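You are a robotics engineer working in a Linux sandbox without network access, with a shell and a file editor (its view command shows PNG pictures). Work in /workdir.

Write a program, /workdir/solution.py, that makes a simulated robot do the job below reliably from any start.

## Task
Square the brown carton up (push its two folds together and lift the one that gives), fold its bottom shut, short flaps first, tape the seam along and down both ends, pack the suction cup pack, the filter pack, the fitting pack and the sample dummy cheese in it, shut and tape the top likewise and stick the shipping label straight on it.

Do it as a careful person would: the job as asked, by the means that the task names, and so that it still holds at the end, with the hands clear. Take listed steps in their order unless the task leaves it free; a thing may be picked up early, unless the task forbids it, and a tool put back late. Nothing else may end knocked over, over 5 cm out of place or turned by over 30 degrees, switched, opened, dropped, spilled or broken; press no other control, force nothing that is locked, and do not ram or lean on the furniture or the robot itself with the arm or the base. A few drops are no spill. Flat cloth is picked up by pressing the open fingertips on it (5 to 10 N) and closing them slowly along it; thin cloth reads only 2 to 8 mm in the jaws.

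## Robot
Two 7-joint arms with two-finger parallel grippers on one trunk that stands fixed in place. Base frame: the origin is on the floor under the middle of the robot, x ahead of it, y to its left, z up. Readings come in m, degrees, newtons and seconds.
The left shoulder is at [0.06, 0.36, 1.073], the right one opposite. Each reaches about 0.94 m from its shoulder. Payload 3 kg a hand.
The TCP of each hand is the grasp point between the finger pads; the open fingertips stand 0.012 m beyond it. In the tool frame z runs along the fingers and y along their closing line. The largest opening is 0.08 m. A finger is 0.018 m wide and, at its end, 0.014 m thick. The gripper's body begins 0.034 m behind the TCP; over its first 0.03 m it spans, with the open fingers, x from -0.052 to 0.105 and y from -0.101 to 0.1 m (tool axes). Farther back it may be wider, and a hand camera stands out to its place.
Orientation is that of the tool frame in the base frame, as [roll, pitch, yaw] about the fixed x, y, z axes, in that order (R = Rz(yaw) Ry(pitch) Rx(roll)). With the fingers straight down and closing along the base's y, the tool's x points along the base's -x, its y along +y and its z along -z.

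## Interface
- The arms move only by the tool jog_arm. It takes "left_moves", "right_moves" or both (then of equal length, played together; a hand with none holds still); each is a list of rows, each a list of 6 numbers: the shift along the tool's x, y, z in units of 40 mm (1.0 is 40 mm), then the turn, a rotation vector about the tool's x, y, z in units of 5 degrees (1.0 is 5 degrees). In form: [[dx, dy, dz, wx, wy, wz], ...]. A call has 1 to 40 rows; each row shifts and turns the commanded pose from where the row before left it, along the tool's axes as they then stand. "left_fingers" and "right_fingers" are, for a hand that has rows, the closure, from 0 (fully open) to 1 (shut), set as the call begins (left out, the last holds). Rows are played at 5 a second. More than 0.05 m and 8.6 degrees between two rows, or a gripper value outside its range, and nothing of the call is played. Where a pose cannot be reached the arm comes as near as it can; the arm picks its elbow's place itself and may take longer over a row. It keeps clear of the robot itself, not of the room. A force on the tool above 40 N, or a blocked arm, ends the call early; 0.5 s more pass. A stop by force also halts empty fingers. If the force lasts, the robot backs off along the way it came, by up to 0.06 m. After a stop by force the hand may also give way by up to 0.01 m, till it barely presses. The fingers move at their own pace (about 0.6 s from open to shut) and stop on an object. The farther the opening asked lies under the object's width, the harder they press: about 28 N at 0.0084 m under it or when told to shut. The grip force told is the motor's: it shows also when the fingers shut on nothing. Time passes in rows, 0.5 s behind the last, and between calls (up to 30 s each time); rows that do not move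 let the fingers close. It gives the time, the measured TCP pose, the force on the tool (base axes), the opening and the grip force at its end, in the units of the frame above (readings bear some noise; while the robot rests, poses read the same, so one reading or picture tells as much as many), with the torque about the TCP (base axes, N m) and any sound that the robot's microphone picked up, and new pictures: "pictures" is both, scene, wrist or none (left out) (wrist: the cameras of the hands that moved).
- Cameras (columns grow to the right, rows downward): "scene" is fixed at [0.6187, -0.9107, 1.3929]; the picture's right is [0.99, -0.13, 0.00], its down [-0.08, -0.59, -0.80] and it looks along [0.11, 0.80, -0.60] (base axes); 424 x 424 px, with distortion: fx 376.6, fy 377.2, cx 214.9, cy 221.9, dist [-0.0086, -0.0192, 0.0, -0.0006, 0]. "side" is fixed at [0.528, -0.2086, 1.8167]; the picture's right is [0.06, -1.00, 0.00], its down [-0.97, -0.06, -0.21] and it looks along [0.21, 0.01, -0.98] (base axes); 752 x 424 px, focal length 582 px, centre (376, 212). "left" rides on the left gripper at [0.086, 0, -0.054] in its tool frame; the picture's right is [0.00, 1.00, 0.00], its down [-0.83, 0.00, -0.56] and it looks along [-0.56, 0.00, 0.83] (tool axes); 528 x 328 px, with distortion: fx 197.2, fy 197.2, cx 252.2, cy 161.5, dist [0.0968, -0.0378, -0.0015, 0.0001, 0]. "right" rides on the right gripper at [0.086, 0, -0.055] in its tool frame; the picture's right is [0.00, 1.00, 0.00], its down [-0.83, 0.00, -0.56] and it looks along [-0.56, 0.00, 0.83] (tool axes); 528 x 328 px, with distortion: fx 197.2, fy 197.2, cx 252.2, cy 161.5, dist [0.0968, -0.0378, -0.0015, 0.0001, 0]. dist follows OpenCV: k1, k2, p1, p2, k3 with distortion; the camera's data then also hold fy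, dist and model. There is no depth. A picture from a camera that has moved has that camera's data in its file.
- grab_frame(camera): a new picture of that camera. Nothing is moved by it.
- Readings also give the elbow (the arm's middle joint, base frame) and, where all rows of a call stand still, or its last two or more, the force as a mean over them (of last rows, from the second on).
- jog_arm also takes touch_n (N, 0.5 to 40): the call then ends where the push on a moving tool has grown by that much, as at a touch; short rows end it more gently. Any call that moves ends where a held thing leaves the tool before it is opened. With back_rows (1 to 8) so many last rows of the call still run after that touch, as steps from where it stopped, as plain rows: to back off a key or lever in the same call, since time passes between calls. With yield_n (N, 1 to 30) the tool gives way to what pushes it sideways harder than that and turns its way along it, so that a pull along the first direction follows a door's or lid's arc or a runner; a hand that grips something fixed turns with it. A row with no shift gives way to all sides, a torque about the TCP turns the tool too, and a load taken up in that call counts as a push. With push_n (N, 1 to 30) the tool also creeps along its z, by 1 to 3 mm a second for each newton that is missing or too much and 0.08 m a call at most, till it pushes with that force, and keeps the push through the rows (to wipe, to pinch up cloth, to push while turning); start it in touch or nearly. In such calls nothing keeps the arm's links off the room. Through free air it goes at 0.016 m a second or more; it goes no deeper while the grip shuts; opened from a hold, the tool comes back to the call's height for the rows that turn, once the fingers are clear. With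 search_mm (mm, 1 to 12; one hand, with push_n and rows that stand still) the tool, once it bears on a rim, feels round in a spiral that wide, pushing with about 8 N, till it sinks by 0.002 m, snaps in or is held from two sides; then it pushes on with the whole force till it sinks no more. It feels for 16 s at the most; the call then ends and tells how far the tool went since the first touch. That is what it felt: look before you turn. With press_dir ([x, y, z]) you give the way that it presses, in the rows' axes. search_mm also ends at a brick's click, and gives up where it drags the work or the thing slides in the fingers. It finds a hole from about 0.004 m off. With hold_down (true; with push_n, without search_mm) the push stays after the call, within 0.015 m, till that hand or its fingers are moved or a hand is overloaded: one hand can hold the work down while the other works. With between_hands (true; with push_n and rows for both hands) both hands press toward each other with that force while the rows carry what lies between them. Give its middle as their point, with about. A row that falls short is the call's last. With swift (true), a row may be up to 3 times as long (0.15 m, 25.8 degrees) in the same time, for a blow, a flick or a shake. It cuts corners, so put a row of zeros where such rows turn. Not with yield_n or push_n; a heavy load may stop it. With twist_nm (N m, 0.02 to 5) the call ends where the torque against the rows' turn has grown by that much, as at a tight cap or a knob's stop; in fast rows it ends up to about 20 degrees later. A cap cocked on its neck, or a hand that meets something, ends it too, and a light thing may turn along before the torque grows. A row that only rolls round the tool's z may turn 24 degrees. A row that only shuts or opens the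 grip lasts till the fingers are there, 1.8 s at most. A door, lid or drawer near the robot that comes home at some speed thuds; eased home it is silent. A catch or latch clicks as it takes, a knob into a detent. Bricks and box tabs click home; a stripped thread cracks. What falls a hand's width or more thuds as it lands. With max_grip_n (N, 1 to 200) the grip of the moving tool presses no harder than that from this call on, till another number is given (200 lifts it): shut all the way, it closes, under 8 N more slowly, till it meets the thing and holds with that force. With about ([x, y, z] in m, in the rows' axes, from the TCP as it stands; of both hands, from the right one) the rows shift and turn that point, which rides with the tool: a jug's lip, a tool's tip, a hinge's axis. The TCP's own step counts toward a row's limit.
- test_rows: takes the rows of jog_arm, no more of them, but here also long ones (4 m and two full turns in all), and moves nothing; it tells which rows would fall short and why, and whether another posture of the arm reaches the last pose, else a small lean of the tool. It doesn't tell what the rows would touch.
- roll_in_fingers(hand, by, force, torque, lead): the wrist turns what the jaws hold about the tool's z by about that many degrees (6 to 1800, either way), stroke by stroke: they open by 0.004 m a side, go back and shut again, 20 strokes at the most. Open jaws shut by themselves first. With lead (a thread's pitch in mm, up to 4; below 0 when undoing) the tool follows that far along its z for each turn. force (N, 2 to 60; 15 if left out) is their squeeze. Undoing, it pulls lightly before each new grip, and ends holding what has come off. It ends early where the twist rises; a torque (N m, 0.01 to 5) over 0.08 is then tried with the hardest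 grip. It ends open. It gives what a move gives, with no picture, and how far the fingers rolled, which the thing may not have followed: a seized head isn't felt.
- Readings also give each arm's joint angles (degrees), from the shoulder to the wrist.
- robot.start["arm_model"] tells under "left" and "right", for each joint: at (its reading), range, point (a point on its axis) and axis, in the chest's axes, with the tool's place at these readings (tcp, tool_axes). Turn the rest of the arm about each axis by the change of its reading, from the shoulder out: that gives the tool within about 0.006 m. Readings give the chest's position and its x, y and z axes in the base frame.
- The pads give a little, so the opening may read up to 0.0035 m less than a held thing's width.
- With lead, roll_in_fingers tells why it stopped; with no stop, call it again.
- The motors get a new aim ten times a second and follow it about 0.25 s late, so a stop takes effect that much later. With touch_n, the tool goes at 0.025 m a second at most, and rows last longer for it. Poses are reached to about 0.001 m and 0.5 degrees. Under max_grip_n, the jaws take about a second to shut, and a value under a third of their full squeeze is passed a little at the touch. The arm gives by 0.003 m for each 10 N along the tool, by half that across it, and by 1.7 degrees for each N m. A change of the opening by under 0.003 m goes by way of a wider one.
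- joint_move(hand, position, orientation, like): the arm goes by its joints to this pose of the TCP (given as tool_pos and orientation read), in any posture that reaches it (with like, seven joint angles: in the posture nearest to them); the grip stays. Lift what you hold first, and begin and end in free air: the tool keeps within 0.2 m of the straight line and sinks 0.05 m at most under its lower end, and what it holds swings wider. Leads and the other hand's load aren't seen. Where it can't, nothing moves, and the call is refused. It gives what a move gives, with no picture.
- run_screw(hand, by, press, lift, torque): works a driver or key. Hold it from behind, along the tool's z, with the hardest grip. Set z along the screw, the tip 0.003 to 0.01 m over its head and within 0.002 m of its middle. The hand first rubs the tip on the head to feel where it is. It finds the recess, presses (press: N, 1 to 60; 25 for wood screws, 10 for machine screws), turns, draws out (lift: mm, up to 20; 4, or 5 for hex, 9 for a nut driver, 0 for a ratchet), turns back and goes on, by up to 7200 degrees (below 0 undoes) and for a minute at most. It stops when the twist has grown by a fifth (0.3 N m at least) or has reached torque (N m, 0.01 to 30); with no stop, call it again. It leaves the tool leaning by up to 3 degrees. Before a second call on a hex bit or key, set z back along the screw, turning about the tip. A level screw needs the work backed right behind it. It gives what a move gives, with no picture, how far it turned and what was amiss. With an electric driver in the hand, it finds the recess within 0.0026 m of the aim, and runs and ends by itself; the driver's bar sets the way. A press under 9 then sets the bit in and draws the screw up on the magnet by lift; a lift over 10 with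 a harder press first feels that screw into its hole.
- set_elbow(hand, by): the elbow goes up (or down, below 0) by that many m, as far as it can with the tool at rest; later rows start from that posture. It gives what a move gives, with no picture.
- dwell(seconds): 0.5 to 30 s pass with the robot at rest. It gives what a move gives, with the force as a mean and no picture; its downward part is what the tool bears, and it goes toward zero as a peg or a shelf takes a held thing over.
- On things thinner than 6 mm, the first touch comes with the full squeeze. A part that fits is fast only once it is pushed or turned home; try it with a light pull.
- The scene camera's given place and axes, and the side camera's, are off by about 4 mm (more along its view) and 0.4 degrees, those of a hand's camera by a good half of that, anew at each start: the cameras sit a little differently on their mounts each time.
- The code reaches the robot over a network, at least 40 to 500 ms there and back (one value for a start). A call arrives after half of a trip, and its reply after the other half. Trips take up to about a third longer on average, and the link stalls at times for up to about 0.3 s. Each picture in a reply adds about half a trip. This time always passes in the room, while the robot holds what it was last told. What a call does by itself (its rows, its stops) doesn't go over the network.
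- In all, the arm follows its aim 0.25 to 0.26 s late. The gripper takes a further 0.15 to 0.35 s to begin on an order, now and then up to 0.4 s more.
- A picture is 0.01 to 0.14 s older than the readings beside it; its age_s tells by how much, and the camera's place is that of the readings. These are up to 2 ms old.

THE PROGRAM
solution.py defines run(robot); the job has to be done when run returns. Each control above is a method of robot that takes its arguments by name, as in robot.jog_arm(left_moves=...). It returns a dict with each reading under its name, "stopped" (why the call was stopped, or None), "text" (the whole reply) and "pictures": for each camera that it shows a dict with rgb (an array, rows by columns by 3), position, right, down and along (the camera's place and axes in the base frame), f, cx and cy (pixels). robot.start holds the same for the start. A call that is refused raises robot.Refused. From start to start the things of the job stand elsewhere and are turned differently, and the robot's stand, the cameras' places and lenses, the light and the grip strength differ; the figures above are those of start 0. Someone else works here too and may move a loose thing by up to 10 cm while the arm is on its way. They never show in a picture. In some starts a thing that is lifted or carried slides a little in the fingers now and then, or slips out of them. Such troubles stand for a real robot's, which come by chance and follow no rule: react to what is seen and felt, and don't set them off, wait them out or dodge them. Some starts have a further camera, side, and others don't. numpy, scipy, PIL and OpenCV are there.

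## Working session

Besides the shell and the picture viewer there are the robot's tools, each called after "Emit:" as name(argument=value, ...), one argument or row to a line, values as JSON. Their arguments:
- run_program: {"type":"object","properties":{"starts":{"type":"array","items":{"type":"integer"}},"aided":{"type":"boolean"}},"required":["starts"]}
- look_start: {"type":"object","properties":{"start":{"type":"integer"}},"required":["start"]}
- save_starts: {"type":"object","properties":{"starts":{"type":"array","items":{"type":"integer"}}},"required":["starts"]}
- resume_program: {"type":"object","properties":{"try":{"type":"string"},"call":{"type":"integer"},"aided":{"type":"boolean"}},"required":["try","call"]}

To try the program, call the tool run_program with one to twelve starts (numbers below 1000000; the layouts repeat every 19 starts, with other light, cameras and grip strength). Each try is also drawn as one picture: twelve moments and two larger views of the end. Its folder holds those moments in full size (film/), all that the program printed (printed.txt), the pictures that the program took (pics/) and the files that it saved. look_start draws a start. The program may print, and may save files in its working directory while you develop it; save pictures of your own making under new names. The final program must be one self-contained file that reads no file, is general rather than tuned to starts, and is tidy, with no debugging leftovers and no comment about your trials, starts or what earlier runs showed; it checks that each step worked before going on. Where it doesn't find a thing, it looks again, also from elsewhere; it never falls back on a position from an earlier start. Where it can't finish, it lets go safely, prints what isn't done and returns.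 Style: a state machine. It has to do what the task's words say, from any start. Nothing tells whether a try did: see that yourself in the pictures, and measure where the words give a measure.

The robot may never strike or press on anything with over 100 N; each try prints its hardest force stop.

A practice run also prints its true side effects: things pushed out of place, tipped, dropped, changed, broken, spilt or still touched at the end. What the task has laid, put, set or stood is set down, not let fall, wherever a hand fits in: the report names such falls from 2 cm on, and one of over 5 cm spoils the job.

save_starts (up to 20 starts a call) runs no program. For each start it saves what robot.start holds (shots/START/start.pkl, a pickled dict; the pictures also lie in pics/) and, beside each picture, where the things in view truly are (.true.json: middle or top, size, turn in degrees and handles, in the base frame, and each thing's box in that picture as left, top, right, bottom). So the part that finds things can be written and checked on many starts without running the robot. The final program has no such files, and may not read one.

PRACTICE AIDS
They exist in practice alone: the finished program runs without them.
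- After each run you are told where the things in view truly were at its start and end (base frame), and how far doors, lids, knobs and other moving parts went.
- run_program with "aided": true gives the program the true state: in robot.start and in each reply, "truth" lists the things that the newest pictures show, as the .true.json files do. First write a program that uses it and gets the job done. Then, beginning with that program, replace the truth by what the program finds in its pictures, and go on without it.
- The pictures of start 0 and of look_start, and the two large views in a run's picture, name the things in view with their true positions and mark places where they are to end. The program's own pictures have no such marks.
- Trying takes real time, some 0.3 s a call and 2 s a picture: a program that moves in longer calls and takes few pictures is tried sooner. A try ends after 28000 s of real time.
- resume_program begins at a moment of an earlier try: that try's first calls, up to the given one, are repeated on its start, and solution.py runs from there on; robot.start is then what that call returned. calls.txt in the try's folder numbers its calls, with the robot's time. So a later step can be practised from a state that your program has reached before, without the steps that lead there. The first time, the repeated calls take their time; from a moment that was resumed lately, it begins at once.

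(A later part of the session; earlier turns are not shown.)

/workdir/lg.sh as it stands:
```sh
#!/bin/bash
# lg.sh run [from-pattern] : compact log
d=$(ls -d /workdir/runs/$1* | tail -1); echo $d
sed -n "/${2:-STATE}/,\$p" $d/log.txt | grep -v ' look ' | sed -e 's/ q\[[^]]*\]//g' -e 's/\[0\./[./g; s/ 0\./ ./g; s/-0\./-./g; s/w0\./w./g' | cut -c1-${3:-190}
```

```bash
cd /workdir; sed -n 1,380p src/p6_job.py
```

```text
# ---------------------------------------------------------------- poses at the carton and with the tape gun
# A standing carton is a Place at the height of its long flaps' hinges, heading along its seam.

def on_flap(hinge, inward, fold, r, way, dip, face=1):
    """Fingertips on a flap's outer (1) or inner (-1) face, r from its hinge, when it is folded in by fold."""
    normal = face * (Z * sin(fold) - inward * cos(fold))
    pose = pointing(hinge + r * (inward * sin(fold) + Z * cos(fold)), way, dip)
    return pose.shifted(normal * (0.002 + 0.009 * abs(normal @ pose.R[:, 0])))


def on_long_flap(box, hand, a, fold, r, dip, face=1):
    inward = -SIDE[hand] * box.across
    return on_flap(box.at(a, SIDE[hand] * 0.076), inward, fold, r, inward, dip, face)


def on_short_flap(box, hand, fold, r, dip):
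    """The left hand works on the near short flap and the right one on the far one."""
    inward = SIDE[hand] * box.along
    return on_flap(box.at(-SIDE[hand] * 0.103, 0, -0.004), inward, fold, r, box.along, dip)


def on_wall(box, hand, half, dip, roll=0.0):
    """Open fingertips on the middle of a long wall, the carton being rolled about the line between the hands."""
    middle, inward = box.at(0, 0, -0.047), -SIDE[hand] * box.across
    pose = pointing(middle - inward * (half + 0.009 * abs(sin(dip))), inward, dip)
    return pose.turned(rot(box.across, roll), middle)


def on_handle(middle, to_head, side, tilt):
    """The hand on the gun's handle, coming from that side of the gun and tilted toward its head."""
    return Pose(middle + 0.026 * to_head, frame(to_head * sin(tilt) - side * cos(tilt), -to_head))


def on_gun(roller, way, lean, tilt, length):
    """The hand that holds the gun's roller at this place, the gun leaning ahead in the way it is drawn."""
    to_head, to_roll = -Z * cos(lean) - way * sin(lean), Z * sin(lean) - way * cos(lean)
    return on_handle(roller - length * to_head + 0.033 * to_roll, to_head, np.cross(to_head, to_roll), tilt)


# ---------------------------------------------------------------- the job

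class Job:
    """The state machine. Each state does one step, checks it and returns the next state."""

    TABLE_GUESS = 0.74
    WIDTH = 0.153
    RIM = {False: 0.172, True: 0.098}
    BERTHS = ((1, 0.036), (-1, 0.04), (-1, 0.068), (1, 0.072))
    HOME = {"left": pointing(np.array([0.44, 0.5, 1.1]), X, 105),
            "right": pointing(np.array([0.66, -0.6, 1.07]), X, 105)}

    def __init__(self, robot):
        self.robot, self.arms = robot, Arms(robot)
        self.table, self.mount, self.wood = self.TABLE_GUESS, {}, {}
        self.cruise = 1.08
        self.site = self.spot = self.sheet_spot = self.box = None
        self.upright = self.overbent = False
        self.held = None
        self.tries = Counter()
        self.undone = ["square the carton up", "shut and tape its bottom", *("pack the " + i.name for i in ITEMS),
                       "shut and tape its top", "stick the label on", "put the tape gun back"]

    def run(self):
        state = self.survey
        while state:
            self.tries[state.__name__] += 1
            try:
                state = state()
            except (Setback, self.robot.Refused) as setback:
                print(f"{state.__name__}: {setback}")
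                state = self.recover(state)
        print("Not done: " + "; ".join(self.undone) if self.undone else "The job is done.")

    def done(self, step):
        self.undone = [other for other in self.undone if other != step]

    def recover(self, state):
        return None

    # ------------------------------------------------------------ moving about and looking

    def travel(self, lf=None, rf=None, **goals):
        """Takes hands up, across above everything on the table and down to these poses."""
        arms, ways = self.arms, {}
        for hand, goal in goals.items():
            over = [pose.at_height(max(pose.p[2], self.cruise)) for pose in (arms.aim[hand], goal)]
            ways[hand] = [arms.within_reach(hand, pose) for pose in over] + [goal]
        arms.move(**ways, lf=lf, rf=rf)
        arms.true_up(*goals)

    def go_home(self, *hands):
        """Takes empty hands to the sides, and out of a wound posture."""
        arms = self.arms
        away = [hand for hand in hands if norm(arms.aim[hand].p - self.HOME[hand].p) > 0.01]
        if away:
            self.travel(**{hand: self.HOME[hand] for hand in away})
        for hand in hands:
            if arms.wound(hand):
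                arms.swing_to(hand, self.HOME[hand])

    def reach_in(self, force=6, **goals):
        """The last bit of an approach, which nothing may stop."""
        if self.arms.move(**goals, touch_n=force, step=0.005):
            raise Setback("a hand met something on its way in")

    def look(self, hand):
        """A picture from a hand's camera. The first one, with the fingers open, also calibrates it."""
        picture, tool = self.robot.grab_frame(camera=hand)["pictures"][hand], self.arms.pose(hand)
        if hand not in self.mount:
            self.mount[hand] = Shot(picture, tool).find_mount(Shot(self.robot.start["pictures"][hand], tool))
            self.wood[hand] = Shot(picture, tool).wood(self.table)
        return Shot(picture, tool, self.mount[hand]).balance(self.wood[hand])

    def look_from(self, hand, x, y, z=1.07):
        pose = self.arms.within_reach(hand, pointing(np.array([x, y, z]), X, 105))
        self.travel(**{hand: pose, hand[0] + "f": 0})
        return self.look(hand)

    def search(self, name, find, views, shots=()):
        """What find sees in these pictures, or else from one of these views (hand, x, y)."""
        found = find(shots) if shots else None
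        for hand, x, y in views:
            if found is None:
                self.go_home(OTHER[hand])
                found = find([self.look_from(hand, x, y)])
        if found is None:
            raise Setback(f"the {name} is not to be seen")
        return found

    def on_table(self, x, y):
        return np.array([x, y, self.table])

    def see_item(self, item, shots=()):
        return self.search(item.name, lambda s: item.pattern.find(s, self.on_table(0.72, 0.05), (0.22, 0.33)),
                           [("left", 0.66, 0.16), ("left", 0.74, 0.05), ("right", 0.7, -0.1), ("left", 0.6, 0.28),
                            ("right", 0.66, -0.35)], shots)

    def see_sheet(self, shots=()):
        return self.search("flat carton", lambda s: FLAT_CARTON.find(s, self.on_table(0.72, -0.3), (0.16, 0.2)),
                           [("right", 0.66, -0.28), ("right", 0.72, -0.36), ("right", 0.6, -0.2)], shots)

    def see_gun(self, shots=()):
        return self.search("tape gun", lambda s: find_gun(s, self.on_table(0.78, -0.6), (0.2, 0.24)),
                           [("right", 0.66, -0.6), ("right", 0.72, -0.52), ("right", 0.68, -0.7)], shots)

    def see_label(self, shots=()):
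        return self.search("label", lambda s: LABEL.find(s, self.on_table(0.88, 0.05), (0.13, 0.25)),
                           [("left", 0.74, 0.1), ("right", 0.74, -0.1), ("left", 0.74, 0.22)], shots)

    # ------------------------------------------------------------ making room

    def survey(self):
        arms = self.arms
        arms.move(**{hand: arms.aim[hand].at_height(self.cruise) for hand in HANDS}, lf=0, rf=0)
        for hand in reversed(HANDS):
            arms.swing_to(hand, self.HOME[hand])
        right, left = self.look("right"), self.look_from("left", 0.66, 0.16)
        middle = self.look_from("right", 0.66, -0.25)
        sheet = self.see_sheet([middle])
        self.feel_table(sheet)
        items = {item: self.see_item(item, [left, middle]) for item in ITEMS}
        self.site = Site(arms, self.table, [left, middle, right], items, sheet._replace(p=at_height(sheet.p, self.table)),
                         self.see_gun([right]), self.see_label([left, middle]))
        self.spot, self.sheet_spot = self.site.work_spot(), self.site.squaring_spot()
        self.cruise = self.table + 0.2
        return self.clear_room

    def feel_table(self, sheet):
        """Finds the table's height by touching the flat carton."""
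        pose = pointing(sheet.at(0, 0, 0.013), sheet.across, 90)
        self.travel(right=self.arms.within_reach("right", pose.up(0.03)))
        if not self.arms.go("right", self.arms.aim["right"].up(-0.06), touch_n=3, step=0.005):
            raise Setback("the table is not to be felt")
        self.table = self.arms.pose("right").tip[2] - 0.013
        self.arms.go("right", self.arms.aim["right"].up(0.1))

    def clear_room(self):
        """Moves one item that is in the way of the carton, or that the carton would shut in."""
        site = self.site
        sweep = [block(place, (-0.19, 0.19), (-0.134, 0.134), 2) for place in site.slide_route(self.sheet_spot)[1:]]
        zone = site.work_zone(self.spot, self.sheet_spot) + sweep
        in_way = [item for item, place in site.items.items()
                  if min(solid.gap(footprint(place, *item.spans)).min() for solid in zone) < -0.004]
        box = site.open_box(self.spot)
        shut_in = [item for item in ITEMS if item not in in_way and not (site.pinches(item, box) or site.slide(item, box, box))]
        plans = (lambda item: site.carry(item, self.spot, zone + site.sheet(), site.sheet(), False),
                 lambda item: site.slide(item, site.sheet(), site.sheet()))
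        for plan in plans if self.tries["clear_room"] < 14 else ():
            for item in in_way + shut_in:
                move = plan(item)
                if move:
                    self.shift_item(item, *move)
                    return self.clear_room
        if in_way:
            raise Setback(f"the {in_way[0].name} can't be moved out of the way")
        return self.lay_straight

    def hover(self, item, grip):
        """Looks at an item from just above a grip. Gives the grip put right, or None if the item has moved."""
        hand, old = grip.hand, self.site.items[item]
        self.go_home(OTHER[hand])
        self.travel(**{hand: grip.pose.up(0.09), hand[0] + "f": 0})
        new = item.pattern.find([self.look(hand)], old.p, (0.13, 0.13)) or self.see_item(item)
        self.site.items[item] = new
        if norm(new.p - old.p) > 0.012 or abs(wrap(new.yaw - old.yaw, 180)) > 10:
            return None
        return grip.moved(old, new)

    def pick(self, item, grip):
        arms, hand = self.arms, grip.hand
        self.travel_down(hand, grip.pose, 1 - grip.opening / OPENING)
        self.reach_in(**{hand: grip.pose})
        self.held = item
        arms.grip(hand, 1)
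        self.check_grip(hand, grip.width)
        arms.go(hand, grip.pose.up(0.06), step=0.02)
        self.check_grip(hand, grip.width)

    def travel_down(self, hand, pose, closure):
        self.arms.go(hand, [self.arms.within_reach(hand, pose.up(0.09)), pose.up(0.032)], closure, step=0.015)

    def check_grip(self, hand, width):
        if not -0.006 < self.arms.width(hand) - width < 0.004:
            raise Setback(f"the {hand} hand's jaws read {self.arms.width(hand):.3f} m instead of {width:.3f} m")

    def shift_item(self, item, grip, goal):
        """Carries or slides an item to a new place and looks where it has come to lie."""
        arms, hand = self.arms, grip.hand
        end = grip.moved(self.site.items[item], goal)
        grip = self.hover(item, grip)
        if grip is None:
            return
        if grip.width:
            self.pick(item, grip)
            self.travel(**{hand: end.pose.up(0.012)})
            self.check_grip(hand, grip.width)
            arms.go(hand, end.pose.up(-0.004), touch_n=3, step=0.004)
            arms.grip(hand, 1 - grip.opening / OPENING)
            self.held = None
        else:
            self.travel_down(hand, grip.pose.up(-0.02), 1 - grip.opening / OPENING)
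            if not arms.go(hand, grip.pose.up(-0.008), touch_n=2, step=0.004):
                raise Setback(f"the {item.name} is not to be felt")
            arms.press(hand, 5)
            arms.press(hand, 5, to=arms.aim[hand].shifted(goal.p - self.site.items[item].p), step=0.006)
        self.site.items[item] = goal
        arms.go(hand, arms.within_reach(hand, arms.aim[hand].up(0.09)), step=0.02)
        arms.grip(hand, 0)
        self.site.items[item] = item.pattern.find([self.look(hand)], goal.p, (0.13, 0.13)) or self.see_item(item)

    # ------------------------------------------------------------ squaring the carton up

    def lay_straight(self):
        """Slides the flat carton under the fingertips to where both hands get at its folds."""
        arms, site, goal = self.arms, self.site, self.sheet_spot
        self.go_home("left")
        sheet = site.carton = self.see_sheet([self.look_from("right", *site.carton.p[:2], self.table + 0.23)])
        if norm(sheet.p - goal.p) < 0.014 and abs(sheet.yaw - goal.yaw) < 3:
            return self.square_up
        if self.tries["lay_straight"] > 8:
            raise Setback("the flat carton doesn't come to lie straight")
        pose = pointing(sheet.at(0, 0, 0.013), sheet.across, 90)
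        self.travel(right=pose.up(0.012))
        if not arms.go("right", pose.up(-0.008), touch_n=3, step=0.004):
            raise Setback("the flat carton is not to be felt")
        arms.press("right", 10)
        pose = arms.aim["right"]
        way = [pose.turned(rot(Z, 1.1 * (place.yaw - sheet.yaw)), sheet.p).shifted(place.p - sheet.p)
               for place in site.slide_route(goal)]
        arms.press("right", 10, to=way, step=0.01, turn=2.5)
        arms.go("right", arms.aim["right"].up(0.05))
        site.carton = goal
        return self.lay_straight

    def square_up(self):
        """Pushes the two folds together and lifts the right one, till the carton lies open on its front wall."""
        arms, sheet = self.arms, self.site.carton
        u = sheet.along

        def axes(lean):
            return pointing(sheet.p, u, 90 - lean).R

        left, right = Pose(sheet.at(-0.196, 0, 0.015), axes(0)), Pose(sheet.at(0.202, 0, 0.017), axes(-20))
        self.travel(left=left.up(0.025), right=right.up(0.025), lf=0.4, rf=0.4)
        self.reach_in(left=left, right=right)
        arms.press("right", 9, rows=14, toward=-u)
        left, right = arms.pose("left"), arms.pose("right")
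        if abs((right.p - left.p) @ u - 0.3805) > 0.008:
            raise Setback("the fingers are not at the carton's folds")
        fold = at_height(left.p + 0.0095 * u, self.table + 0.005)
        offsets = left.R.T @ (left.p - fold), right.R.T @ (right.p - fold - 0.36 * u)

        def both(shear, lift, left_lean, right_lean, shift):
            """The carton opened by shear, standing on its lowest fold with its front wall raised by lift."""
            low = fold + (0.21 + shift) * u
            ends = low + 0.21 * (Z * sin(lift) - u * cos(lift)), low + 0.15 * (u * cos(shear - lift) + Z * sin(shear - lift))
            squeeze = 0.0015 * unit(ends[1] - ends[0])
            return [Pose(end + side * squeeze + axes(lean) @ offset, axes(lean))
                    for end, side, lean, offset in zip(ends, (1, -1), (left_lean, -right_lean), offsets)]

        opening = [(10, 0, 0, 20), (20, 0, 0, 16), (30, 0, 0, 12), (40, 2, 3, 10), (50, 10, 10, 10), (60, 18, 16, 12),
                   (75, 28, 22, 15), (90, 35, 28, 18), (105, 38, 34, 18), (118, 40, 40, 18)]
        easing = [(105, 38, 36, 15), (95, 30, 32, 12), (86, 21, 29, 12), (78, 13, 27, 12), (72, 7, 25, 12)]
        steps = [both(*row, 0.001 * max(row[0] - 40, 0)) for row in opening] + [both(*row, 0.078) for row in easing]
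        self.held = "carton"
        for part in (steps[:5], steps[5:]):
            arms.move(*zip(*part), step=0.008, turn=3)
            if part[0] is steps[0] and (arms.force("right") - arms.force("left")) @ u < 3:
                raise Setback("the carton has slipped from between the hands")
        left, right = steps[-1]
        arms.move(left=left.shifted(-0.012 * u), right=right.shifted(0.025 * u), step=0.004)
        self.held = None
        self.cruise = self.table + 0.25
        self.lying = Place(at_height(fold + 0.183 * u, self.table), sheet.yaw)
        return self.stand_up

    def stand_up(self):
        """Takes the opened carton by its upper bottom flap and stands it on its top flaps."""
        arms, lying = self.arms, self.lying
        u, v = lying.along, lying.across
        grip = Pose(lying.at(0.002, -0.107, 0.138), rot(Z, -22) @ frame(v, -u))
        self.travel(right=self.HOME["right"], left=grip.shifted(-0.05 * v), lf=0.3)
        self.reach_in(left=grip)
        self.held = "carton"
        arms.grip("left", 1)
        self.check_card("left")
        end = self.spot.at(-0.034, 0.068)
        way = [grip.up(0.015)]
        for f in np.linspace(0.1, 1, 10):
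            tip, turn = 90 * min(f / 0.7, 1), max(f - 0.3, 0) / 0.7
            middle = grip.p + f * (end - grip.p)
            height = self.table + 0.231 * sin(tip) + 0.137 * cos(tip) + 0.015
            way.append(Pose(at_height(middle, height), rot(Z, -turn * lying.yaw) @ rot(-u, tip) @ grip.R))
        arms.go("left", way, step=0.015, turn=4)
        self.check_card("left")
        arms.go("left", way[-1].up(-0.022), touch_n=2.5, step=0.003)
        arms.grip("left", 0.5)
        self.held = None
        arms.go("left", arms.aim["left"].shifted(-0.05 * arms.aim["left"].R[:, 2]))
        self.cruise = self.table + 0.31
        self.box, self.shear = Place(self.spot.p + self.RIM[False] * Z, 0.0), -28.0
        return self.true_up

    def check_card(self, hand):
        if not 0.0015 < self.arms.width(hand) < 0.0065:
            raise Setback(f"the {hand} hand doesn't hold a flap")

    def true_up(self):
        """Pinches both long flaps and shears the standing carton till it stays square, at its spot."""
        arms, spot = self.arms, self.spot
        box, shear = self.see_box()
        if abs(shear) < 1.6 and norm((box.p - spot.p)[:2]) < 0.012 and abs(box.yaw) < 4:
            self.done("square the carton up")
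            return self.spread_flaps
        if self.tries["true_up"] > 7:
            raise Setback("the carton doesn't stay square")

        def pinches(place, skew, lift=0.0):
            half = self.WIDTH / 2 * heading(place.yaw + 90 + skew)
            left = pointing(place.at(-0.076, 0, 0.05 + lift) + half, place.along, 66)
            return left, pointing(place.at(0.08, 0, 0.05 + lift) - half, -place.along, 92)

        def sheared(skew, lift=0.005):
            return pinches(Place(at_height(spot.p, box.p[2]) - self.WIDTH / 2 * max(sin(skew), 0) * X, 0.0), skew, lift)

        left, right = pinches(box, shear)
        self.travel(left=arms.within_reach("left", left.up(0.045)), right=right.up(0.045), lf=0.55, rf=0.55)
        self.reach_in(left=left, right=right, force=3)
        self.held = "carton"
        arms.move(left=[left] * 4, right=[right] * 4, lf=1, rf=1)
        for hand in HANDS:
            self.check_card(hand)
        beyond = 44 if shear < -6 else np.clip(-4 * shear, -8, 12) if abs(shear) > 1.6 else 0
        arms.move(*zip(pinches(box, shear, 0.005), *map(sheared, np.linspace(shear, beyond, 9))), step=0.01, turn=3)
        arms.wait(12)
        arms.move(*zip(*map(sheared, np.linspace(beyond, 1, 7)), sheared(1, -0.001)), step=0.01, turn=3)
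        arms.move(*([pose] * 4 for pose in sheared(1, -0.001)), lf=0.65, rf=0.65)
        self.held = None
```

```bash
cd /workdir; sed -n 380,701p src/p6_job.py
```

```text
        self.held = None
        arms.move(*(arms.within_reach(hand, pose) for hand, pose in zip(HANDS, sheared(1, 0.05))), step=0.015)
        self.box, self.shear = Place(at_height(spot.p, box.p[2]), 0.0), 0.0
        return self.true_up

    def see_box(self):
        """Looks down at the standing carton: where it is and by how much it is out of square."""
        self.go_home("left")
        shot = self.look_from("right", self.box.p[0], self.box.p[1], self.box.p[2] + 0.17)
        self.box, self.shear = find_box(shot, self.box, self.shear)
        return self.box, self.shear

    # ------------------------------------------------------------ shutting the flaps

    def spread_flaps(self):
        """Bends both long flaps outward, out of the way of the hands."""
        arms, box = self.arms, self.box
        stages = ((20, 60), (-10, 62), (-40, 66), (-65, 72), (-90, 80), (-112, 85))
        left, right = ([on_long_flap(box, hand, -0.015, fold, 0.058, dip, -1) for fold, dip in stages] for hand in HANDS)
        self.travel(left=arms.within_reach("left", left[0].up(0.035)), right=right[0].up(0.035), lf=0.4, rf=0.4)
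        self.reach_in(left=left[0], right=right[0], force=4)
        arms.move(left, right, step=0.01)
        if min(arms.force(hand)[2] for hand in HANDS) < 2:
            raise Setback("a long flap was missed")
        arms.move(left=arms.within_reach("left", left[-1].up(0.08)), right=right[-1].up(0.08), step=0.015)
        return self.pack if self.upright else self.fold_short_flaps

    def fold_short_flaps(self):
        """Folds both short flaps in, as far beyond level as there is room for, so that they stay down."""
        arms, (box, _) = self.arms, self.see_box()
        stages = [(-15, 0.05, 20), (10, 0.05, 20), (35, 0.045, 20), (60, 0.04, 22), (85, 0.036, 28)]
        stages += [(98, 0.035, 34)] if self.upright else [(105, 0.033, 36), (118, 0.032, 42)]
        left = [on_short_flap(box, "left", *stage) for stage in stages]
        right = [on_short_flap(box, "right", fold, r, 90) for fold, r, _ in stages]
        before = left[0].shifted(-0.025 * box.along)
        aside = before.shifted(0.22 * box.across)
        arms.move(left=[aside, before], right=right[0].at_height(self.cruise), lf=0.3, rf=0.3)
        arms.go("right", right[0].up(0.035))
        arms.true_up(*HANDS)
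        self.reach_in(left=left[0], right=right[0], force=4)
        arms.move(left, right, step=0.007, turn=4)
        arms.wait(12 if self.upright else 2)
        if min(arms.force(hand)[2] for hand in HANDS) < 1.5:
            raise Setback("a short flap was missed")
        arms.move(left=[*left[-2:2:-1], left[0]], right=[*right[-2:2:-1], right[0].up(0.03)], step=0.012)
        arms.go("left", [before, aside])
        return self.fold_long_flaps

    def fold_long_flaps(self):
        """The right hand holds the short flaps down for the left flap; then the left hand holds both long ones."""
        arms, (box, _) = self.arms, self.see_box()
        stages = [(-66, 0.056, 48), (-40, 0.056, 44), (-20, 0.056, 40), (0, 0.056, 38), (20, 0.053, 38),
                  (40, 0.052, 38), (60, 0.05, 38), (75, 0.05, 38), (90, 0.05, 38)]
        left = [on_long_flap(box, "left", 0.02, *stage) for stage in stages]
        right = [on_long_flap(box, "right", 0.04, *stage) for stage in stages]
        holder = pointing(box.at(0, -0.045, -0.009), box.across, 90)
        self.travel(left=left[0].shifted(0.035 * box.across), right=holder.up(0.06), lf=0.7, rf=0)
        self.reach_in(right=holder, force=18)
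        if arms.force("right")[2] < 1.5:
            raise Setback("the short flaps are not under the fingers")
        self.fold_down("left", left)
        beside = right[0].shifted(-0.035 * box.across)
        arms.go("right", [holder.up(0.08), beside.up(0.08), beside], 0)
        self.fold_down("right", right)
        straddle = pointing(box.at(-0.082, 0, 0.006), box.along, 60)
        arms.go("left", [*left[-3:3:-1], left[4].up(0.06), straddle.up(0.085), straddle.up(0.004)], 0.3, step=0.018)
        arms.press("left", 15, rows=12, hold_down=True)
        if abs(arms.pose("left").tip[2] - box.p[2] - 0.006) > 0.005:
            raise Setback("the long flaps don't go down level")
        view = pointing(box.at(0.04, 0, 0.14), box.across, 105)
        arms.go("right", [right[-1].shifted(0.05 * Z - 0.03 * box.across), view], 0)
        self.box, self.shear = find_box(self.look("right"), box, 0.0)
        return self.take_gun

    def fold_down(self, hand, way):
        self.arms.go(hand, way[:5], 0.7, step=0.012)
        if self.arms.go(hand, way[5:], touch_n=16, step=0.005) or self.arms.force(hand)[2] < 2:
            raise Setback(f"the {hand} flap doesn't fold down")

    # ------------------------------------------------------------ taping

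    def take_gun(self):
        arms = self.arms
        old = self.site.gun
        gun = self.site.gun = self.see_gun([self.look_from("right", *old.at(0.05)[:2], self.table + 0.24)])
        if norm(gun.p - old.p) > 0.02 and self.tries["take_gun"] < 12:
            return self.take_gun
        grip = on_handle(gun.at(0, 0, 0.029), gun.along, Z, 22)
        self.travel_down("right", grip, 0.3)
        self.reach_in(right=grip)
        self.held = "gun"
        arms.grip("right", 1)
        self.check_grip("right", 0.023)
        self.gun_tilt = 41.0
        arms.go("right", [grip.up(0.03)] + [grip.up(0.14)] * 5, step=0.012)
        arms.true_up("right")
        self.check_grip("right", 0.023)
        return self.tape_seam

    def tape_seam(self):
        """Draws the tape up the far end, along the seam and down the near end, and cuts it there."""
        arms, box = self.arms, self.box
        length = 0.235

        def roller(a, h, lean):
            return on_gun(box.at(a, 0, h), -box.along, lean, self.gun_tilt, length)

        def touch(a, h, lean, force):
            """Goes toward this place of the roller till it touches; tells how far short of it that was."""
            if not arms.go("right", roller(a, h, lean), touch_n=force, step=0.003):
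                raise Setback("the tape gun's roller has missed the carton")
            return arms.pose("right").p - roller(a, h, lean).p

        def bearing():
            arms.go("right", [arms.aim["right"]] * 3)
            return arms.force("right") - weight

        over = roller(0.06, 0.1, 12)
        lifted = arms.aim["right"].at_height(over.p[2] - 0.08)
        arms.go("right", [lifted, over.shifted(-0.12 * box.across), over, roller(0.135, 0.03, 12)], step=0.025, turn=5)
        for _ in range(4):
            aside = find_roller(self.look("left"), box.at(0.135, 0, 0.03), box.across)
            if aside is None or abs(aside) < 0.0025:
                break
            self.gun_tilt += np.degrees(aside / 0.209)
            arms.go("right", [roller(0.135, 0.03, 12)] * 2, turn=3)
        if aside is None or abs(aside) > 0.005:
            raise Setback("the tape gun's roller is not to be seen over the seam")
        arms.go("right", [roller(0.135, -0.05, 12)] * 4, step=0.015)
        weight = arms.force("right")
        box = Place(box.at(touch(0.106, -0.05, 12, 3) @ box.along - 0.0135), box.yaw)
        arms.heard.clear()
        arms.go("right", [roller(0.1165, -0.05, 12)] * 3 + [roller(0.1165, -0.006, 12), roller(0.1185, 0.004, 12),
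                          roller(0.117, 0.014, 12), roller(0.108, 0.018, 12), roller(0.099, 0.018, 12)], step=0.005)
        length += (touch(0.099, 0.002, 12, 3)[2] - 0.0115) / cos(12)
        h = 0.012
        for a, lean in ((0.106, 12), (0.085, 12), (0.06, 12), (0.038, 12)):
            arms.go("right", roller(a, h, lean), step=0.006, turn=3)
            h += np.clip((bearing()[2] - 6.5) / 4000, -0.0015, 0.0015)
        beside = pointing(box.at(0, 0.058, 0.004), -box.across, 55)
        lifted = arms.pose("left").up(0.04)
        arms.true_up("left")
        arms.go("left", [lifted, lifted.shifted(0.02 * Z + 0.12 * box.across - 0.03 * box.along),
                         beside.shifted(0.05 * (Z + box.across)), beside.up(0.008)])
        arms.press("left", 12, hold_down=True)
        for a, lean in ((0.015, 18), (-0.015, 27), (-0.045, 37), (-0.07, 45), (-0.09, 52), (-0.103, 55)):
            arms.go("right", roller(a, h, lean), step=0.006, turn=3)
            h += np.clip((bearing()[2] - 6.5) / 3000, -0.002, 0.002)
        self.look("left")
        arc = [roller(-0.109 - 0.017 * sin(k), h - 0.01 + 0.017 * cos(k), 55) for k in (20, 55, 90)]
        if arms.go("right", arc + [roller(-0.127, -0.03, 55)], touch_n=12, step=0.005):
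            raise Setback("the tape gun has caught on the carton's edge")
        wall = -0.106 + touch(-0.106, -0.03, 55, 2) @ box.along + 0.0018
        arms.go("right", [roller(wall, -0.03, 55)] * 2 + [roller(wall, -0.012, 55), roller(wall, -0.058, 55)], step=0.005)
        if "rip" not in arms.heard:
            raise Setback("no tape was heard to unroll")
        for lean in (48, 42, 39):
            if "snap" not in arms.heard:
                away = max(0.0265 * cos(lean) - 0.013 * sin(lean) - 0.012, 0)
                arms.go("right", [roller(wall - away, -0.058, lean)] * 2, step=0.006, turn=3, touch_n=12)
        if "snap" not in arms.heard:
            raise Setback("the tape was not heard to snap")
        self.box = box
        arms.go("right", arms.aim["right"].shifted(-0.04 * box.along), step=0.01)
        arms.true_up("left")
        arms.go("left", arms.aim["left"].shifted(0.05 * Z + 0.02 * box.across))
        return self.return_gun

    def return_gun(self):
        arms, gun = self.arms, self.site.gun
        rest = on_handle(gun.at(0, 0, 0.029), gun.along, Z, self.gun_tilt)
        lifted = arms.aim["right"].up(0.1)
        arms.go("right", [lifted, lifted.shifted(-0.25 * Y), rest.up(0.16), rest.up(0.04)], step=0.025, turn=6)
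        self.check_grip("right", 0.023)
        if not arms.go("right", rest.up(-0.015), touch_n=3, step=0.004):
            raise Setback("the tape gun doesn't come down on the table")
        arms.grip("right", 0.3)
        self.held = None
        arms.go("right", arms.aim["right"].up(0.1), step=0.02)
        self.go_home(*HANDS)
        self.site.gun = self.see_gun()
        self.done("put the tape gun back")
        return self.check_tape

    def check_tape(self):
        self.see_box()
        self.done("shut and tape its top" if self.upright else "shut and tape its bottom")
        return self.take_label if self.upright else self.turn_over

    def turn_over(self):
        """Lifts the carton between both hands, turns it end over end and sets it on its taped bottom."""
        arms, box = self.arms, self.box

        def both(half, dip, roll=0.0, lift=0.0):
            return [on_wall(box, hand, half, dip, roll).up(lift) for hand in HANDS]

        left, right = both(0.097, 40)
        self.travel(left=left, right=right, lf=0, rf=0)
        if not arms.move(*both(0.07, 40), touch_n=5, step=0.004):
            raise Setback("the carton is not between the hands")
        spans = [SIDE[hand] * (arms.pose(hand).p - pose.p) @ box.across for hand, pose in zip(HANDS, both(0, 40))]
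        half = np.mean(spans) - 0.0025
        if abs(half - 0.0765) > 0.005:
            raise Setback("the hands are not on the carton's walls")
        drop = self.RIM[False] - self.RIM[True] - 0.004
        way = [both(half, 40)] * 2 + [both(half, 40 - 40 * f, 0, 0.1 * f) for f in np.linspace(0.1, 1, 10)]
        way += [both(half, 0, roll, 0.1) for roll in range(15, 181, 15)]
        way += [both(half, -32 * f, 180, 0.1 - (0.085 + drop) * f) for f in np.linspace(0.1, 1, 10)]
        self.held = "carton"
        arms.move(*zip(*way), step=0.02, turn=6)
        if (arms.force("left") - arms.force("right")) @ box.across < 2.5:
            raise Setback("the carton has slipped from between the hands")
        arms.move(*both(half, -32, 180, -drop - 0.012), touch_n=2, step=0.003)
        self.held, self.upright = None, True
        arms.move(*([arms.aim[hand].shifted(SIDE[hand] * d * box.across) for d in (0.02, 0.04)] for hand in HANDS))
        self.cruise = self.table + 0.24
        self.box = Place(at_height(box.p, self.table + self.RIM[True]), box.yaw)
        self.go_home(*HANDS)
        self.see_box()
        return self.spread_flaps

    # ------------------------------------------------------------ packing

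    def pack(self):
        """Brings the next item within the right hand's reach or, once it is, sets it into the carton."""
        arms, site = self.arms, self.site
        if not site.items:
            return self.fold_short_flaps
        if self.tries["pack"] > 30:
            raise Setback("packing makes no headway")
        item, solids = next(iter(site.items)), site.open_box(self.box)
        grip = site.packing_grip(item, self.box)
        if grip is None:
            move = site.carry(item, self.box, solids, solids, True) or site.slide(item, solids, solids)
            if move is None:
                raise Setback(f"no hand can get at the {item.name}")
            self.shift_item(item, *move)
            return self.pack
        box, _ = self.see_box()
        grip = self.hover(item, grip)
        if grip is None:
            return self.pack
        self.pick(item, grip)
        end, top = self.BERTHS[ITEMS.index(item)]
        berth = pointing(at_height(box.at(end * 0.037), self.table + 0.008 + top - item.depth), end * box.along, 90)
        self.travel(right=berth.at_height(box.p[2] + 0.125))
        self.check_grip("right", grip.width)
        arms.go("right", berth.at_height(box.p[2] + 0.085))
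        stacked = top > item.size[2]
        arms.go("right", berth.up(-0.003), touch_n=16 if stacked else 24, step=0.005)
        if arms.pose("right").p[2] - berth.p[2] > (0.012 if stacked else 0.032):
            raise Setback(f"the {item.name} doesn't go down into the carton")
        arms.grip("right", 1 - (grip.width + 0.012) / OPENING)
        self.held = None
        arms.go("right", berth.at_height(box.p[2] + 0.1), step=0.02)
        del site.items[item]
        self.done("pack the " + item.name)
        return self.pack

    # ------------------------------------------------------------ the label

    def take_label(self):
        arms, site = self.arms, self.site
        hand, moved = site.label_plan(self.box)
        if norm(moved.p - self.box.p) > 0.01:
            self.push_aside(moved)
            return self.take_label
        self.go_home(OTHER[hand])
        label = site.label
        shot = self.look_from(hand, label.p[0] - 0.06, label.p[1], self.table + 0.22)
        site.label = self.see_label([shot])
        grip, way = site.label_grip(hand), site.label.along
        self.travel(**{hand: grip.shifted(-0.035 * way), hand[0] + "f": 0.5})
        self.reach_in(**{hand: grip}, force=4)
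        self.held = "label"
        arms.go(hand, [grip] * 6, 1)
        arms.go(hand, grip.shifted(0.07 * Z - 0.04 * way), step=0.006)
        self.labeller = hand
        return self.stick_label

    def push_aside(self, goal):
        box = self.box
        self.go_home("left")
        self.travel(right=on_wall(box, "right", 0.095, 45), rf=0)
        self.arms.go("right", on_wall(goal, "right", 0.075, 45), step=0.008)
        self.arms.go("right", on_wall(goal, "right", 0.1, 45))
        self.box = goal
        self.see_box()

    def stick_label(self):
        """One hand lays the label along the seam; the other presses its far end on, then the rest."""
        arms, box, hand = self.arms, self.box, self.labeller
        presser = OTHER[hand]

        def dab(a, h):
            return pointing(box.at(a, 0, h), -box.along, 105)

        lay = Pose(box.at(-0.052, 0, 0.036), frame(box.along - Z, SIDE[hand] * box.across))
        self.travel(**{hand: lay.up(0.03)})
        self.look(hand)
        arms.go(hand, lay, step=0.008)
        self.travel(**{presser: dab(0.042, 0.02), presser[0] + "f": 0.6})
        if not arms.go(presser, dab(0.042, -0.008), touch_n=6, step=0.003):
            raise Setback("the carton's top is not to be felt")
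        arms.press(presser, 8, rows=5, hold_down=True)
        arms.grip(hand, 0.85)
        self.held = None
        arms.go(hand, lay.shifted(-0.04 * box.along), step=0.005)
        self.go_home(hand)
        arms.true_up(presser)
        for a in (0.042, 0, -0.04):
            arms.go(presser, [arms.aim[presser].at_height(box.p[2] + 0.04), dab(a, 0.014)], step=0.015)
            arms.go(presser, dab(a, -0.008), touch_n=8, step=0.003)
        arms.go(presser, arms.aim[presser].up(0.03), step=0.01)
        self.see_box()
        self.done("stick the label on")
        self.go_home(*HANDS)
        return None


def run(robot):
    Job(robot).run()
```

```bash
cd /workdir; nproc; for d in runs/03[4-9]* runs/04*; do echo "$d $(ls -tr --time-style=+%H:%M:%S -l $d | awk 'NR==2{print $6,$7}') $(ls -t --time-style=+%H:%M:%S -l $d | awk 'NR==2{print $6,$7}') $(tail -1 $d/calls.txt | cut -c1-60)"; done; ls runs/045*/ | head -50; cat vt.py; cat /tmp/b.py; cat l.sh
```

```text
2
runs/034_start13 00:00:00 film.png 20:25:34 film 23 29.1 s grab_frame
runs/034_start14 00:00:00 film.png 20:25:32 film 20 34.4 s jog_arm
runs/034_start7 00:00:00 film.png 20:25:33 film 23 31.5 s grab_frame
runs/036_start2 00:00:00 film.png 21:35:34 film 21 52.6 s jog_arm
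runs/037_start2 00:00:00 film.png 21:44:20 film 38 109.1 s jog_arm
runs/038_start2 00:00:00 film.png 21:48:04 film 19 40.5 s grab_frame
runs/039_start2 00:00:00 film.png 21:56:09 film 82 177.6 s jog_arm
runs/040_start2 00:00:00 film.png 22:03:54 film 76 235.1 s jog_arm
runs/041_start2 00:00:00 film.png 22:11:35 film 101 293.5 s jog_arm
runs/042_start2 00:00:00 film.png 22:16:31 film 86 263.3 s grab_frame
runs/043_start2 00:00:00 film.png 22:23:05 film 144 410.3 s jog_arm
runs/044_start2 00:00:00 film.png 22:30:36 film 149 420.8 s jog_arm
runs/045_start2 00:00:00 film.png 22:44:53 film 300 811.9 s jog_arm
calls.txt
film
film.png
log.txt
pics
printed.txt
shot_148_right.pkl
shot_151_right.pkl
shot_163_right.pkl
shot_166_right.pkl
shot_178_left.pkl
shot_188_left.pkl
shot_192_right.pkl
shot_195_right.pkl
shot_207_left.pkl
shot_217_left.pkl
shot_221_right.pkl
shot_224_right.pkl
shot_236_right.pkl
shot_242_scene.pkl
shot_248_right.pkl
shot_259_right.pkl
shot_261_right.pkl
shot_267_left.pkl
shot_294_left.pkl
solution.py
state_144_pack_top.pkl
state_160_pack_top.pkl
state_175_pack_top.pkl
state_188_pack_top.pkl
state_204_pack_top.pkl
state_217_pack_top.pkl
state_233_fold_short_flaps_top.pkl
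state_233_pack_top.pkl
state_244_fold_long_flaps_top.pkl
state_259_take_gun_top.pkl
state_265_tape_seam_top.pkl
state_299_return_gun_top.pkl
import glob,pickle,json,os
for f in ('p1_arms','p2_shot','p3_find','p4_box'):
    if os.path.exists(f'/workdir/src/{f}.py'): exec(open(f'/workdir/src/{f}.py').read())
np.set_printoptions(precision=3, suppress=True, linewidth=200)
def truth(s):
    d={}
    for f in sorted(glob.glob(f'/workdir/shots/{s}/pics/*.true.json')):
        for x in json.load(open(f))['things']: d[x['name']]=x
    return d
def starts(): return sorted(int(x) for x in os.listdir('/workdir/shots'))
def alltruth():
    T={}
    for s in starts(): T.setdefault(s%19,{}).update(truth(s))
    return T
def startshots(s,cal=True):
    D=pickle.load(open(f'/workdir/shots/{s}/start.pkl','rb')); d=D['pictures']; out=[]
    for h in HANDS:
        tool=Pose(np.array(D[h+'_tool_pos']),Rotation.from_euler('xyz',D[h+'_orientation'],degrees=True).as_matrix())
        S=Shot(d[h],tool); S=Shot(d[h],tool,S.find_mount(S) if cal else (0,0,0)); out.append(S.balance(S.wood(.74)))
    return out
def load(f):
    p=pickle.load(open(f,'rb')); p['rgb']=cv2.imdecode(p['rgb'],1)
    if 'tool' in p: tool=Pose(*p['tool'])
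    else:
        R=np.array([p[k] for k in('right','down','along')]).T@Shot.AXES; tool=Pose(np.array(p['position'])-R@Shot.PLACE,R)
    S=Shot(p,tool,p.get('mount',(0,0,0)))
    if 'mount' not in p: S=Shot(p,tool,S.find_mount(S))
    S.truth=p['truth']; S.caller=p['caller']; S.name=f; S.tool=tool; S.extra=p.get('extra')
    return S.balance(p['wood'] if 'wood' in p else S.wood(.74))
def gridpts(c,yaw,hx,hy,res):
    a=heading(yaw); b=np.cross(Z,a); xs=np.arange(-hx,hx+1e-9,res); ys=np.arange(hy,-hy-1e-9,-res)
    return np.array(c)+xs[None,:,None]*a+ys[:,None,None]*b
def save(ims,cols,f='/workdir/v/a.png'):
    h=max(i.shape[0] for i in ims); w=max(i.shape[1] for i in ims); W=np.zeros((h*((len(ims)+cols-1)//cols),w*min(cols,len(ims)),3),np.uint8)
    for k,i in enumerate(ims):
        if i.ndim==2: i=np.dstack([i]*3)
        W[k//cols*h:k//cols*h+i.shape[0],k%cols*w:k%cols*w+i.shape[1]]=np.clip(i,0,255)
    cv2.imwrite(f,W[:,:,::-1]); print(W.shape)
def truebox(T,rim):
    if 'brown carton' not in T or 'brown carton back wall' not in T: return None
    f,b=T['brown carton'],T['brown carton back wall']; F,B=np.array(f['centre']),np.array(b['centre'])
    yaw=wrap(f['yaw'],180); c=(F+B)/2; sk=None
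    for k in('brown carton left wall','brown carton right wall'):
        if k in T: sk=(T[k]['now']-90)*(1 if rim>.88 else -1)
    if sk is None: sk=(90-b['now'])*(1 if rim>.88 else -1)
    if 'brown carton left wall' in T and 'brown carton right wall' in T:
        yaw=wrap(azimuth(np.array(T['brown carton left wall']['centre'])-T['brown carton right wall']['centre']),180)
    return Place(at_height(c,rim),float(yaw)),sk
STAGE={'true_up':'up','turn_over':'up','fold_short_flaps':'spread','pack_top':'spread','fold_short_flaps_top':'spread','check_tape':'taped','check_tape_top':'taped'}
from vt import *
import time
rng=np.random.default_rng(0)
for f in sorted(glob.glob('runs/03[79]*/shot_*right.pkl')+glob.glob('runs/04*/shot_*right.pkl')):
    p=pickle.load(open(f,'rb')); st=p['extra']['state']
    if 'see_box' in p['caller']: stage=STAGE.get(st)
    elif 'fold_long_flaps' in p['caller']: stage='shut'
    else: continue
    if not stage: continue
    S=load(f); box=Place(*S.extra['box']); t=truebox(S.truth,box.p[2]); out=''
    for reach in (.025,.11):
        pr=Place(t[0].p+(*rng.uniform(-.7*reach,.7*reach,2),0),t[0].yaw+rng.uniform(-5,5)); t0=time.time()
        b,sk=find_box(S,pr,t[1]+(rng.uniform(-8,8) if stage in('up','spread') else 0),stage,reach)
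        out+=' | %5.1f %5.1f yaw %4.1f skew %4.1f sc %.2f %.1fs'%(*(1e3*(b.p-t[0].p)[:2]),b.yaw-t[0].yaw,sk-t[1],b.score,time.time()-t0)
    wrong=' '.join('%s %.2f'%(k,find_box(S,t[0],t[1],k,.025)[0].score) for k in OUTLINES if k!=stage)
    print(f[5:8],f[-13:-10],'%-6s'%stage,out,wrong)
#!/bin/bash
./lg.sh $1 "${2:-STATE}" ${3:-150} | sed -e 's/truth \[[^]]*\]//' | grep -v '^PRINT Not done'; grep -o ">>.*out of reach.*" $(ls -d runs/$1* | tail -1)/log.txt | cut -c1-300
```

```bash
cd /workdir; grep -h STATE runs/040*/log.txt runs/043*/log.txt runs/045*/log.txt; cat /tmp/a.py
```

```text
STATE square_up call 19 t=40
STATE stand_up call 25 t=67
STATE true_up call 33 t=95
STATE true_up call 45 t=139
STATE spread_flaps call 48 t=148
STATE fold_short_flaps call 52 t=162
STATE fold_long_flaps call 63 t=193
STATE take_gun call 76 t=235
STATE tape_seam call 83 t=253
STATE return_gun call 122 t=336
STATE check_tape call 129 t=358
STATE turn_over call 131 t=363
STATE spread_flaps_top call 140 t=397
STATE pack_top call 144 t=410
STATE pack_top call 144 t=409
STATE pack_top call 160 t=450
STATE pack_top call 175 t=484
STATE pack_top call 188 t=515
STATE pack_top call 204 t=557
STATE pack_top call 217 t=592
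STATE pack_top call 233 t=632
STATE fold_short_flaps_top call 233 t=632
STATE fold_long_flaps_top call 244 t=667
STATE take_gun_top call 259 t=714
STATE tape_seam_top call 265 t=732
STATE return_gun_top call 299 t=808
exec(open('/workdir/vt.py').read()); exec(open('/workdir/src/p5_plan.py').read())
import time
class R: start=pickle.load(open('/workdir/shots/0/start.pkl','rb'))
arms=Arms(R); T=alltruth(); ims=[]
def anyshots(s):
    d=pickle.load(open(f'/workdir/shots/{s}/start.pkl','rb'))['pictures']; out=[]
    for h,p in d.items():
        R_=np.array([p[k] for k in('right','down','along')]).T@Shot.AXES; S=Shot(p,Pose(np.array(p['position'])-R_@Shot.PLACE,R_))
        if h not in HANDS: S.seen[:]=1
        out.append(S.balance(S.wood(.74)))
    return out
for l in range(19):
    t0=time.time(); t=T[l]; shots=sum([anyshots(s) for s in starts() if s%19==l],[])
    P=lambda n,dy=0:Place(at_height(t[n]['centre'],.74),t[n]['yaw']+dy)
    items={it:P(it.name) for it in ITEMS}; c=P('brown carton'); c=Place(c.at(.075),c.yaw)
    hub=HUB.find(shots,np.array([.8,-.6,.74]),(.15,.2)); h=HANDLE.find(shots,hub.p-.12*X,(.06,.09))
    yaw=azimuth(hub.p-h.p)-12 if h else 0; gun=Place(hub.p-.128*heading(yaw)-.027*heading(yaw+90),yaw)
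    site=Site(arms,.74,shots,items,c,gun,P('shipping label',90))
    W=site.work_spot(); Sq=site.squaring_spot(); route=site.slide_route(Sq)
    res=.004; im=np.zeros((160,340,3),np.uint8); g=np.array([1.1,.45,.74])-res*(np.arange(160)[:,None,None]*X+np.arange(340)[None,:,None]*Y)
    im[site._lookup(site.inset,g)>0]=(90,70,40); im[site._lookup(site.from_strange,g)<0]=(200,200,200)
    for s in site.fixed(): im[s.gap(g)<0]=(60,60,200)
    def draw(s,col): cv2.polylines(im,[np.array([[(.45-p[1])/res,(1.1-p[0])/res] for p in [s.place.at(a*s.half[0],b*s.half[1]) for a,b in ((1,1),(1,-1),(-1,-1),(-1,1))]]).astype(np.int32)],True,col,1)
    draw(site.sheet()[0],(150,150,0)); draw(block(route[4],*site.SHEET,0),(120,90,90)); draw(block(Sq,*site.SHEET,0),(255,255,0)); draw(site.open_box(W)[0],(0,255,255))
    for s in site.loose(): draw(s,(255,0,0))
    zone=site.work_zone(W,Sq); sweep=[block(p,(-.19,.19),(-.134,.134),2) for p in route[1:]]; msg=[]
    def tag(it,r): gr=r[0]; return '%s:%s%d%s'%(it.name[:3],gr.hand[0],np.degrees(np.arccos(-gr.pose.R[2,2])),'L'*(gr.width>.055)+'D'*(gr.width==0))
    for rnd in range(8):
      todo=[it for it in ITEMS if min(s.gap(footprint(site.items[it],*it.spans)).min() for s in zone+sweep)<-.004 or not (site.pinches(it,site.open_box(W)) or site.slide(it,site.open_box(W),site.open_box(W)))]
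      if not todo: break
      for f in (lambda it:site.carry(it,W,zone+sweep+site.sheet(),site.sheet(),False),lambda it:site.slide(it,site.sheet(),site.sheet())):
        it,r=next(((it,r) for it in todo for r in [f(it)] if r),(None,None))
        if r: break
      if not r: msg.append('FAIL'+str([i.name for i in todo])); break
      site.items[it]=r[1]; msg.append(tag(it,r))
    for s in site.loose(): draw(s,(0,255,0))
    msg.append('|')
    for it in ITEMS:
        for k in range(3):
            if site.packing_grip(it,W): break
            r=site.carry(it,W,site.open_box(W),site.open_box(W),True) or site.slide(it,site.open_box(W),site.open_box(W))
            if not r: msg.append(it.name[:3]+':FAIL'); break
            site.items[it]=r[1]; draw(Solid(r[1],it.half,0),(255,0,255)); msg.append(tag(it,r))
        else: msg.append('LOOP')
        del site.items[it]
    site.label=Place(site.label.p,wrap(site.label.yaw,180)); h,m=site.label_plan(Place(W.p+.098*Z,0)); msg.append('label %s %.2f'%(h,m.p[1]-W.p[1]))
    cv2.putText(im,str(l),(3,15),0,.5,(255,255,255)); ims.append(im)
    print(l,'edge %.3f'%site.edge,'W',W.p[:2],'Sq',Sq.p[:2],'min gap %.3f'%min(site.gap(footprint(p,*site.SHEET),site.fixed()).min() for p in route),*msg,'t%.0f'%(time.time()-t0),flush=True)
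save(ims,4)
```

```bash
cd /workdir; rm -f v/a.png; time python3 - < /tmp/a.py
```

```text
0 edge 0.520 W [ 0.695 -0.21 ] Sq [ 0.635 -0.2  ] min gap 0.023 fil:l0 | fit:l21D sam:l0 label left 0.00 t13
1 edge 0.505 W [ 0.695 -0.21 ] Sq [ 0.655 -0.28 ] min gap 0.095 sam:l0 | suc:l0D fil:l0 fit:l0 label left 0.00 t16
2 edge 0.510 W [ 0.695 -0.21 ] Sq [ 0.655 -0.23 ] min gap 0.098 | suc:l0 fit:l0 sam:l9 label left 0.00 t12
3 edge 0.520 W [ 0.695 -0.21 ] Sq [ 0.655 -0.28 ] min gap 0.014 fil:l0 sam:r10 | suc:l0 fit:l12D label left 0.00 t11
4 edge 0.570 W [ 0.695 -0.21 ] Sq [ 0.655 -0.28 ] min gap 0.062 | suc:l12D suc:l0 fit:l0 label left 0.00 t6
5 edge 0.565 W [ 0.695 -0.215] Sq [ 0.655 -0.28 ] min gap 0.078 suc:l0 fil:r26 | fil:l0 fit:l0D fit:l0 label left 0.00 t9
6 edge 0.520 W [ 0.68 -0.25] Sq [ 0.645 -0.28 ] min gap 0.011 suc:l0 | fit:l21D fit:l0D sam:l0 label left 0.00 t13
7 edge 0.515 W [ 0.695 -0.21 ] Sq [ 0.655 -0.23 ] min gap 0.046 fil:l0 | sam:l0 label left 0.00 t10
8 edge 0.505 W [ 0.695 -0.21 ] Sq [ 0.655 -0.27 ] min gap 0.043 sam:l33 | fil:l0 fit:l0 label left 0.00 t8
9 edge 0.515 W [ 0.69 -0.19] Sq [ 0.635 -0.2  ] min gap 0.035 | fil:l0 fit:l0 label left 0.00 t6
10 edge 0.545 W [ 0.69 -0.22] Sq [ 0.655 -0.28 ] min gap 0.069 fil:l0 | suc:l17 fit:l0 sam:l0 label right 0.18 t8
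11 edge 0.525 W [ 0.695 -0.21 ] Sq [ 0.655 -0.28 ] min gap 0.072 fil:l0 fit:r31D fit:l18 | suc:l12D suc:l0 label left 0.00 t10
12 edge 0.500 W [ 0.695 -0.225] Sq [ 0.655 -0.27 ] min gap 0.040 fil:l0 sam:l10 | suc:l0 label left 0.00 t6
13 edge 0.510 W [ 0.695 -0.21 ] Sq [ 0.655 -0.25 ] min gap 0.067 | suc:l0D suc:l0D suc:l0D LOOP fit:l0 sam:l9 label left 0.00 t14
14 edge 0.510 W [ 0.695 -0.21 ] Sq [ 0.655 -0.28 ] min gap 0.058 fil:l0 fit:l26 | label left 0.00 t6
15 edge 0.520 W [ 0.695 -0.21 ] Sq [ 0.655 -0.26 ] min gap 0.027 suc:l0 | sam:l0 label left 0.00 t7
16 edge 0.510 W [ 0.695 -0.21 ] Sq [ 0.655 -0.28 ] min gap 0.099 fil:l17 fit:l0 | suc:l0 sam:l18 label left 0.00 t10
17 edge 0.510 W [ 0.695 -0.21 ] Sq [ 0.655 -0.26 ] min gap 0.015 | fit:l0 sam:l0 label left 0.00 t9
18 edge 0.520 W [ 0.695 -0.21 ] Sq [ 0.655 -0.27 ] min gap 0.088 fil:l0 sam:l10 | label left 0.00 t5
(800, 1360, 3)
real	3m1.952s
user	2m50.433s
sys	0m8.298s
```

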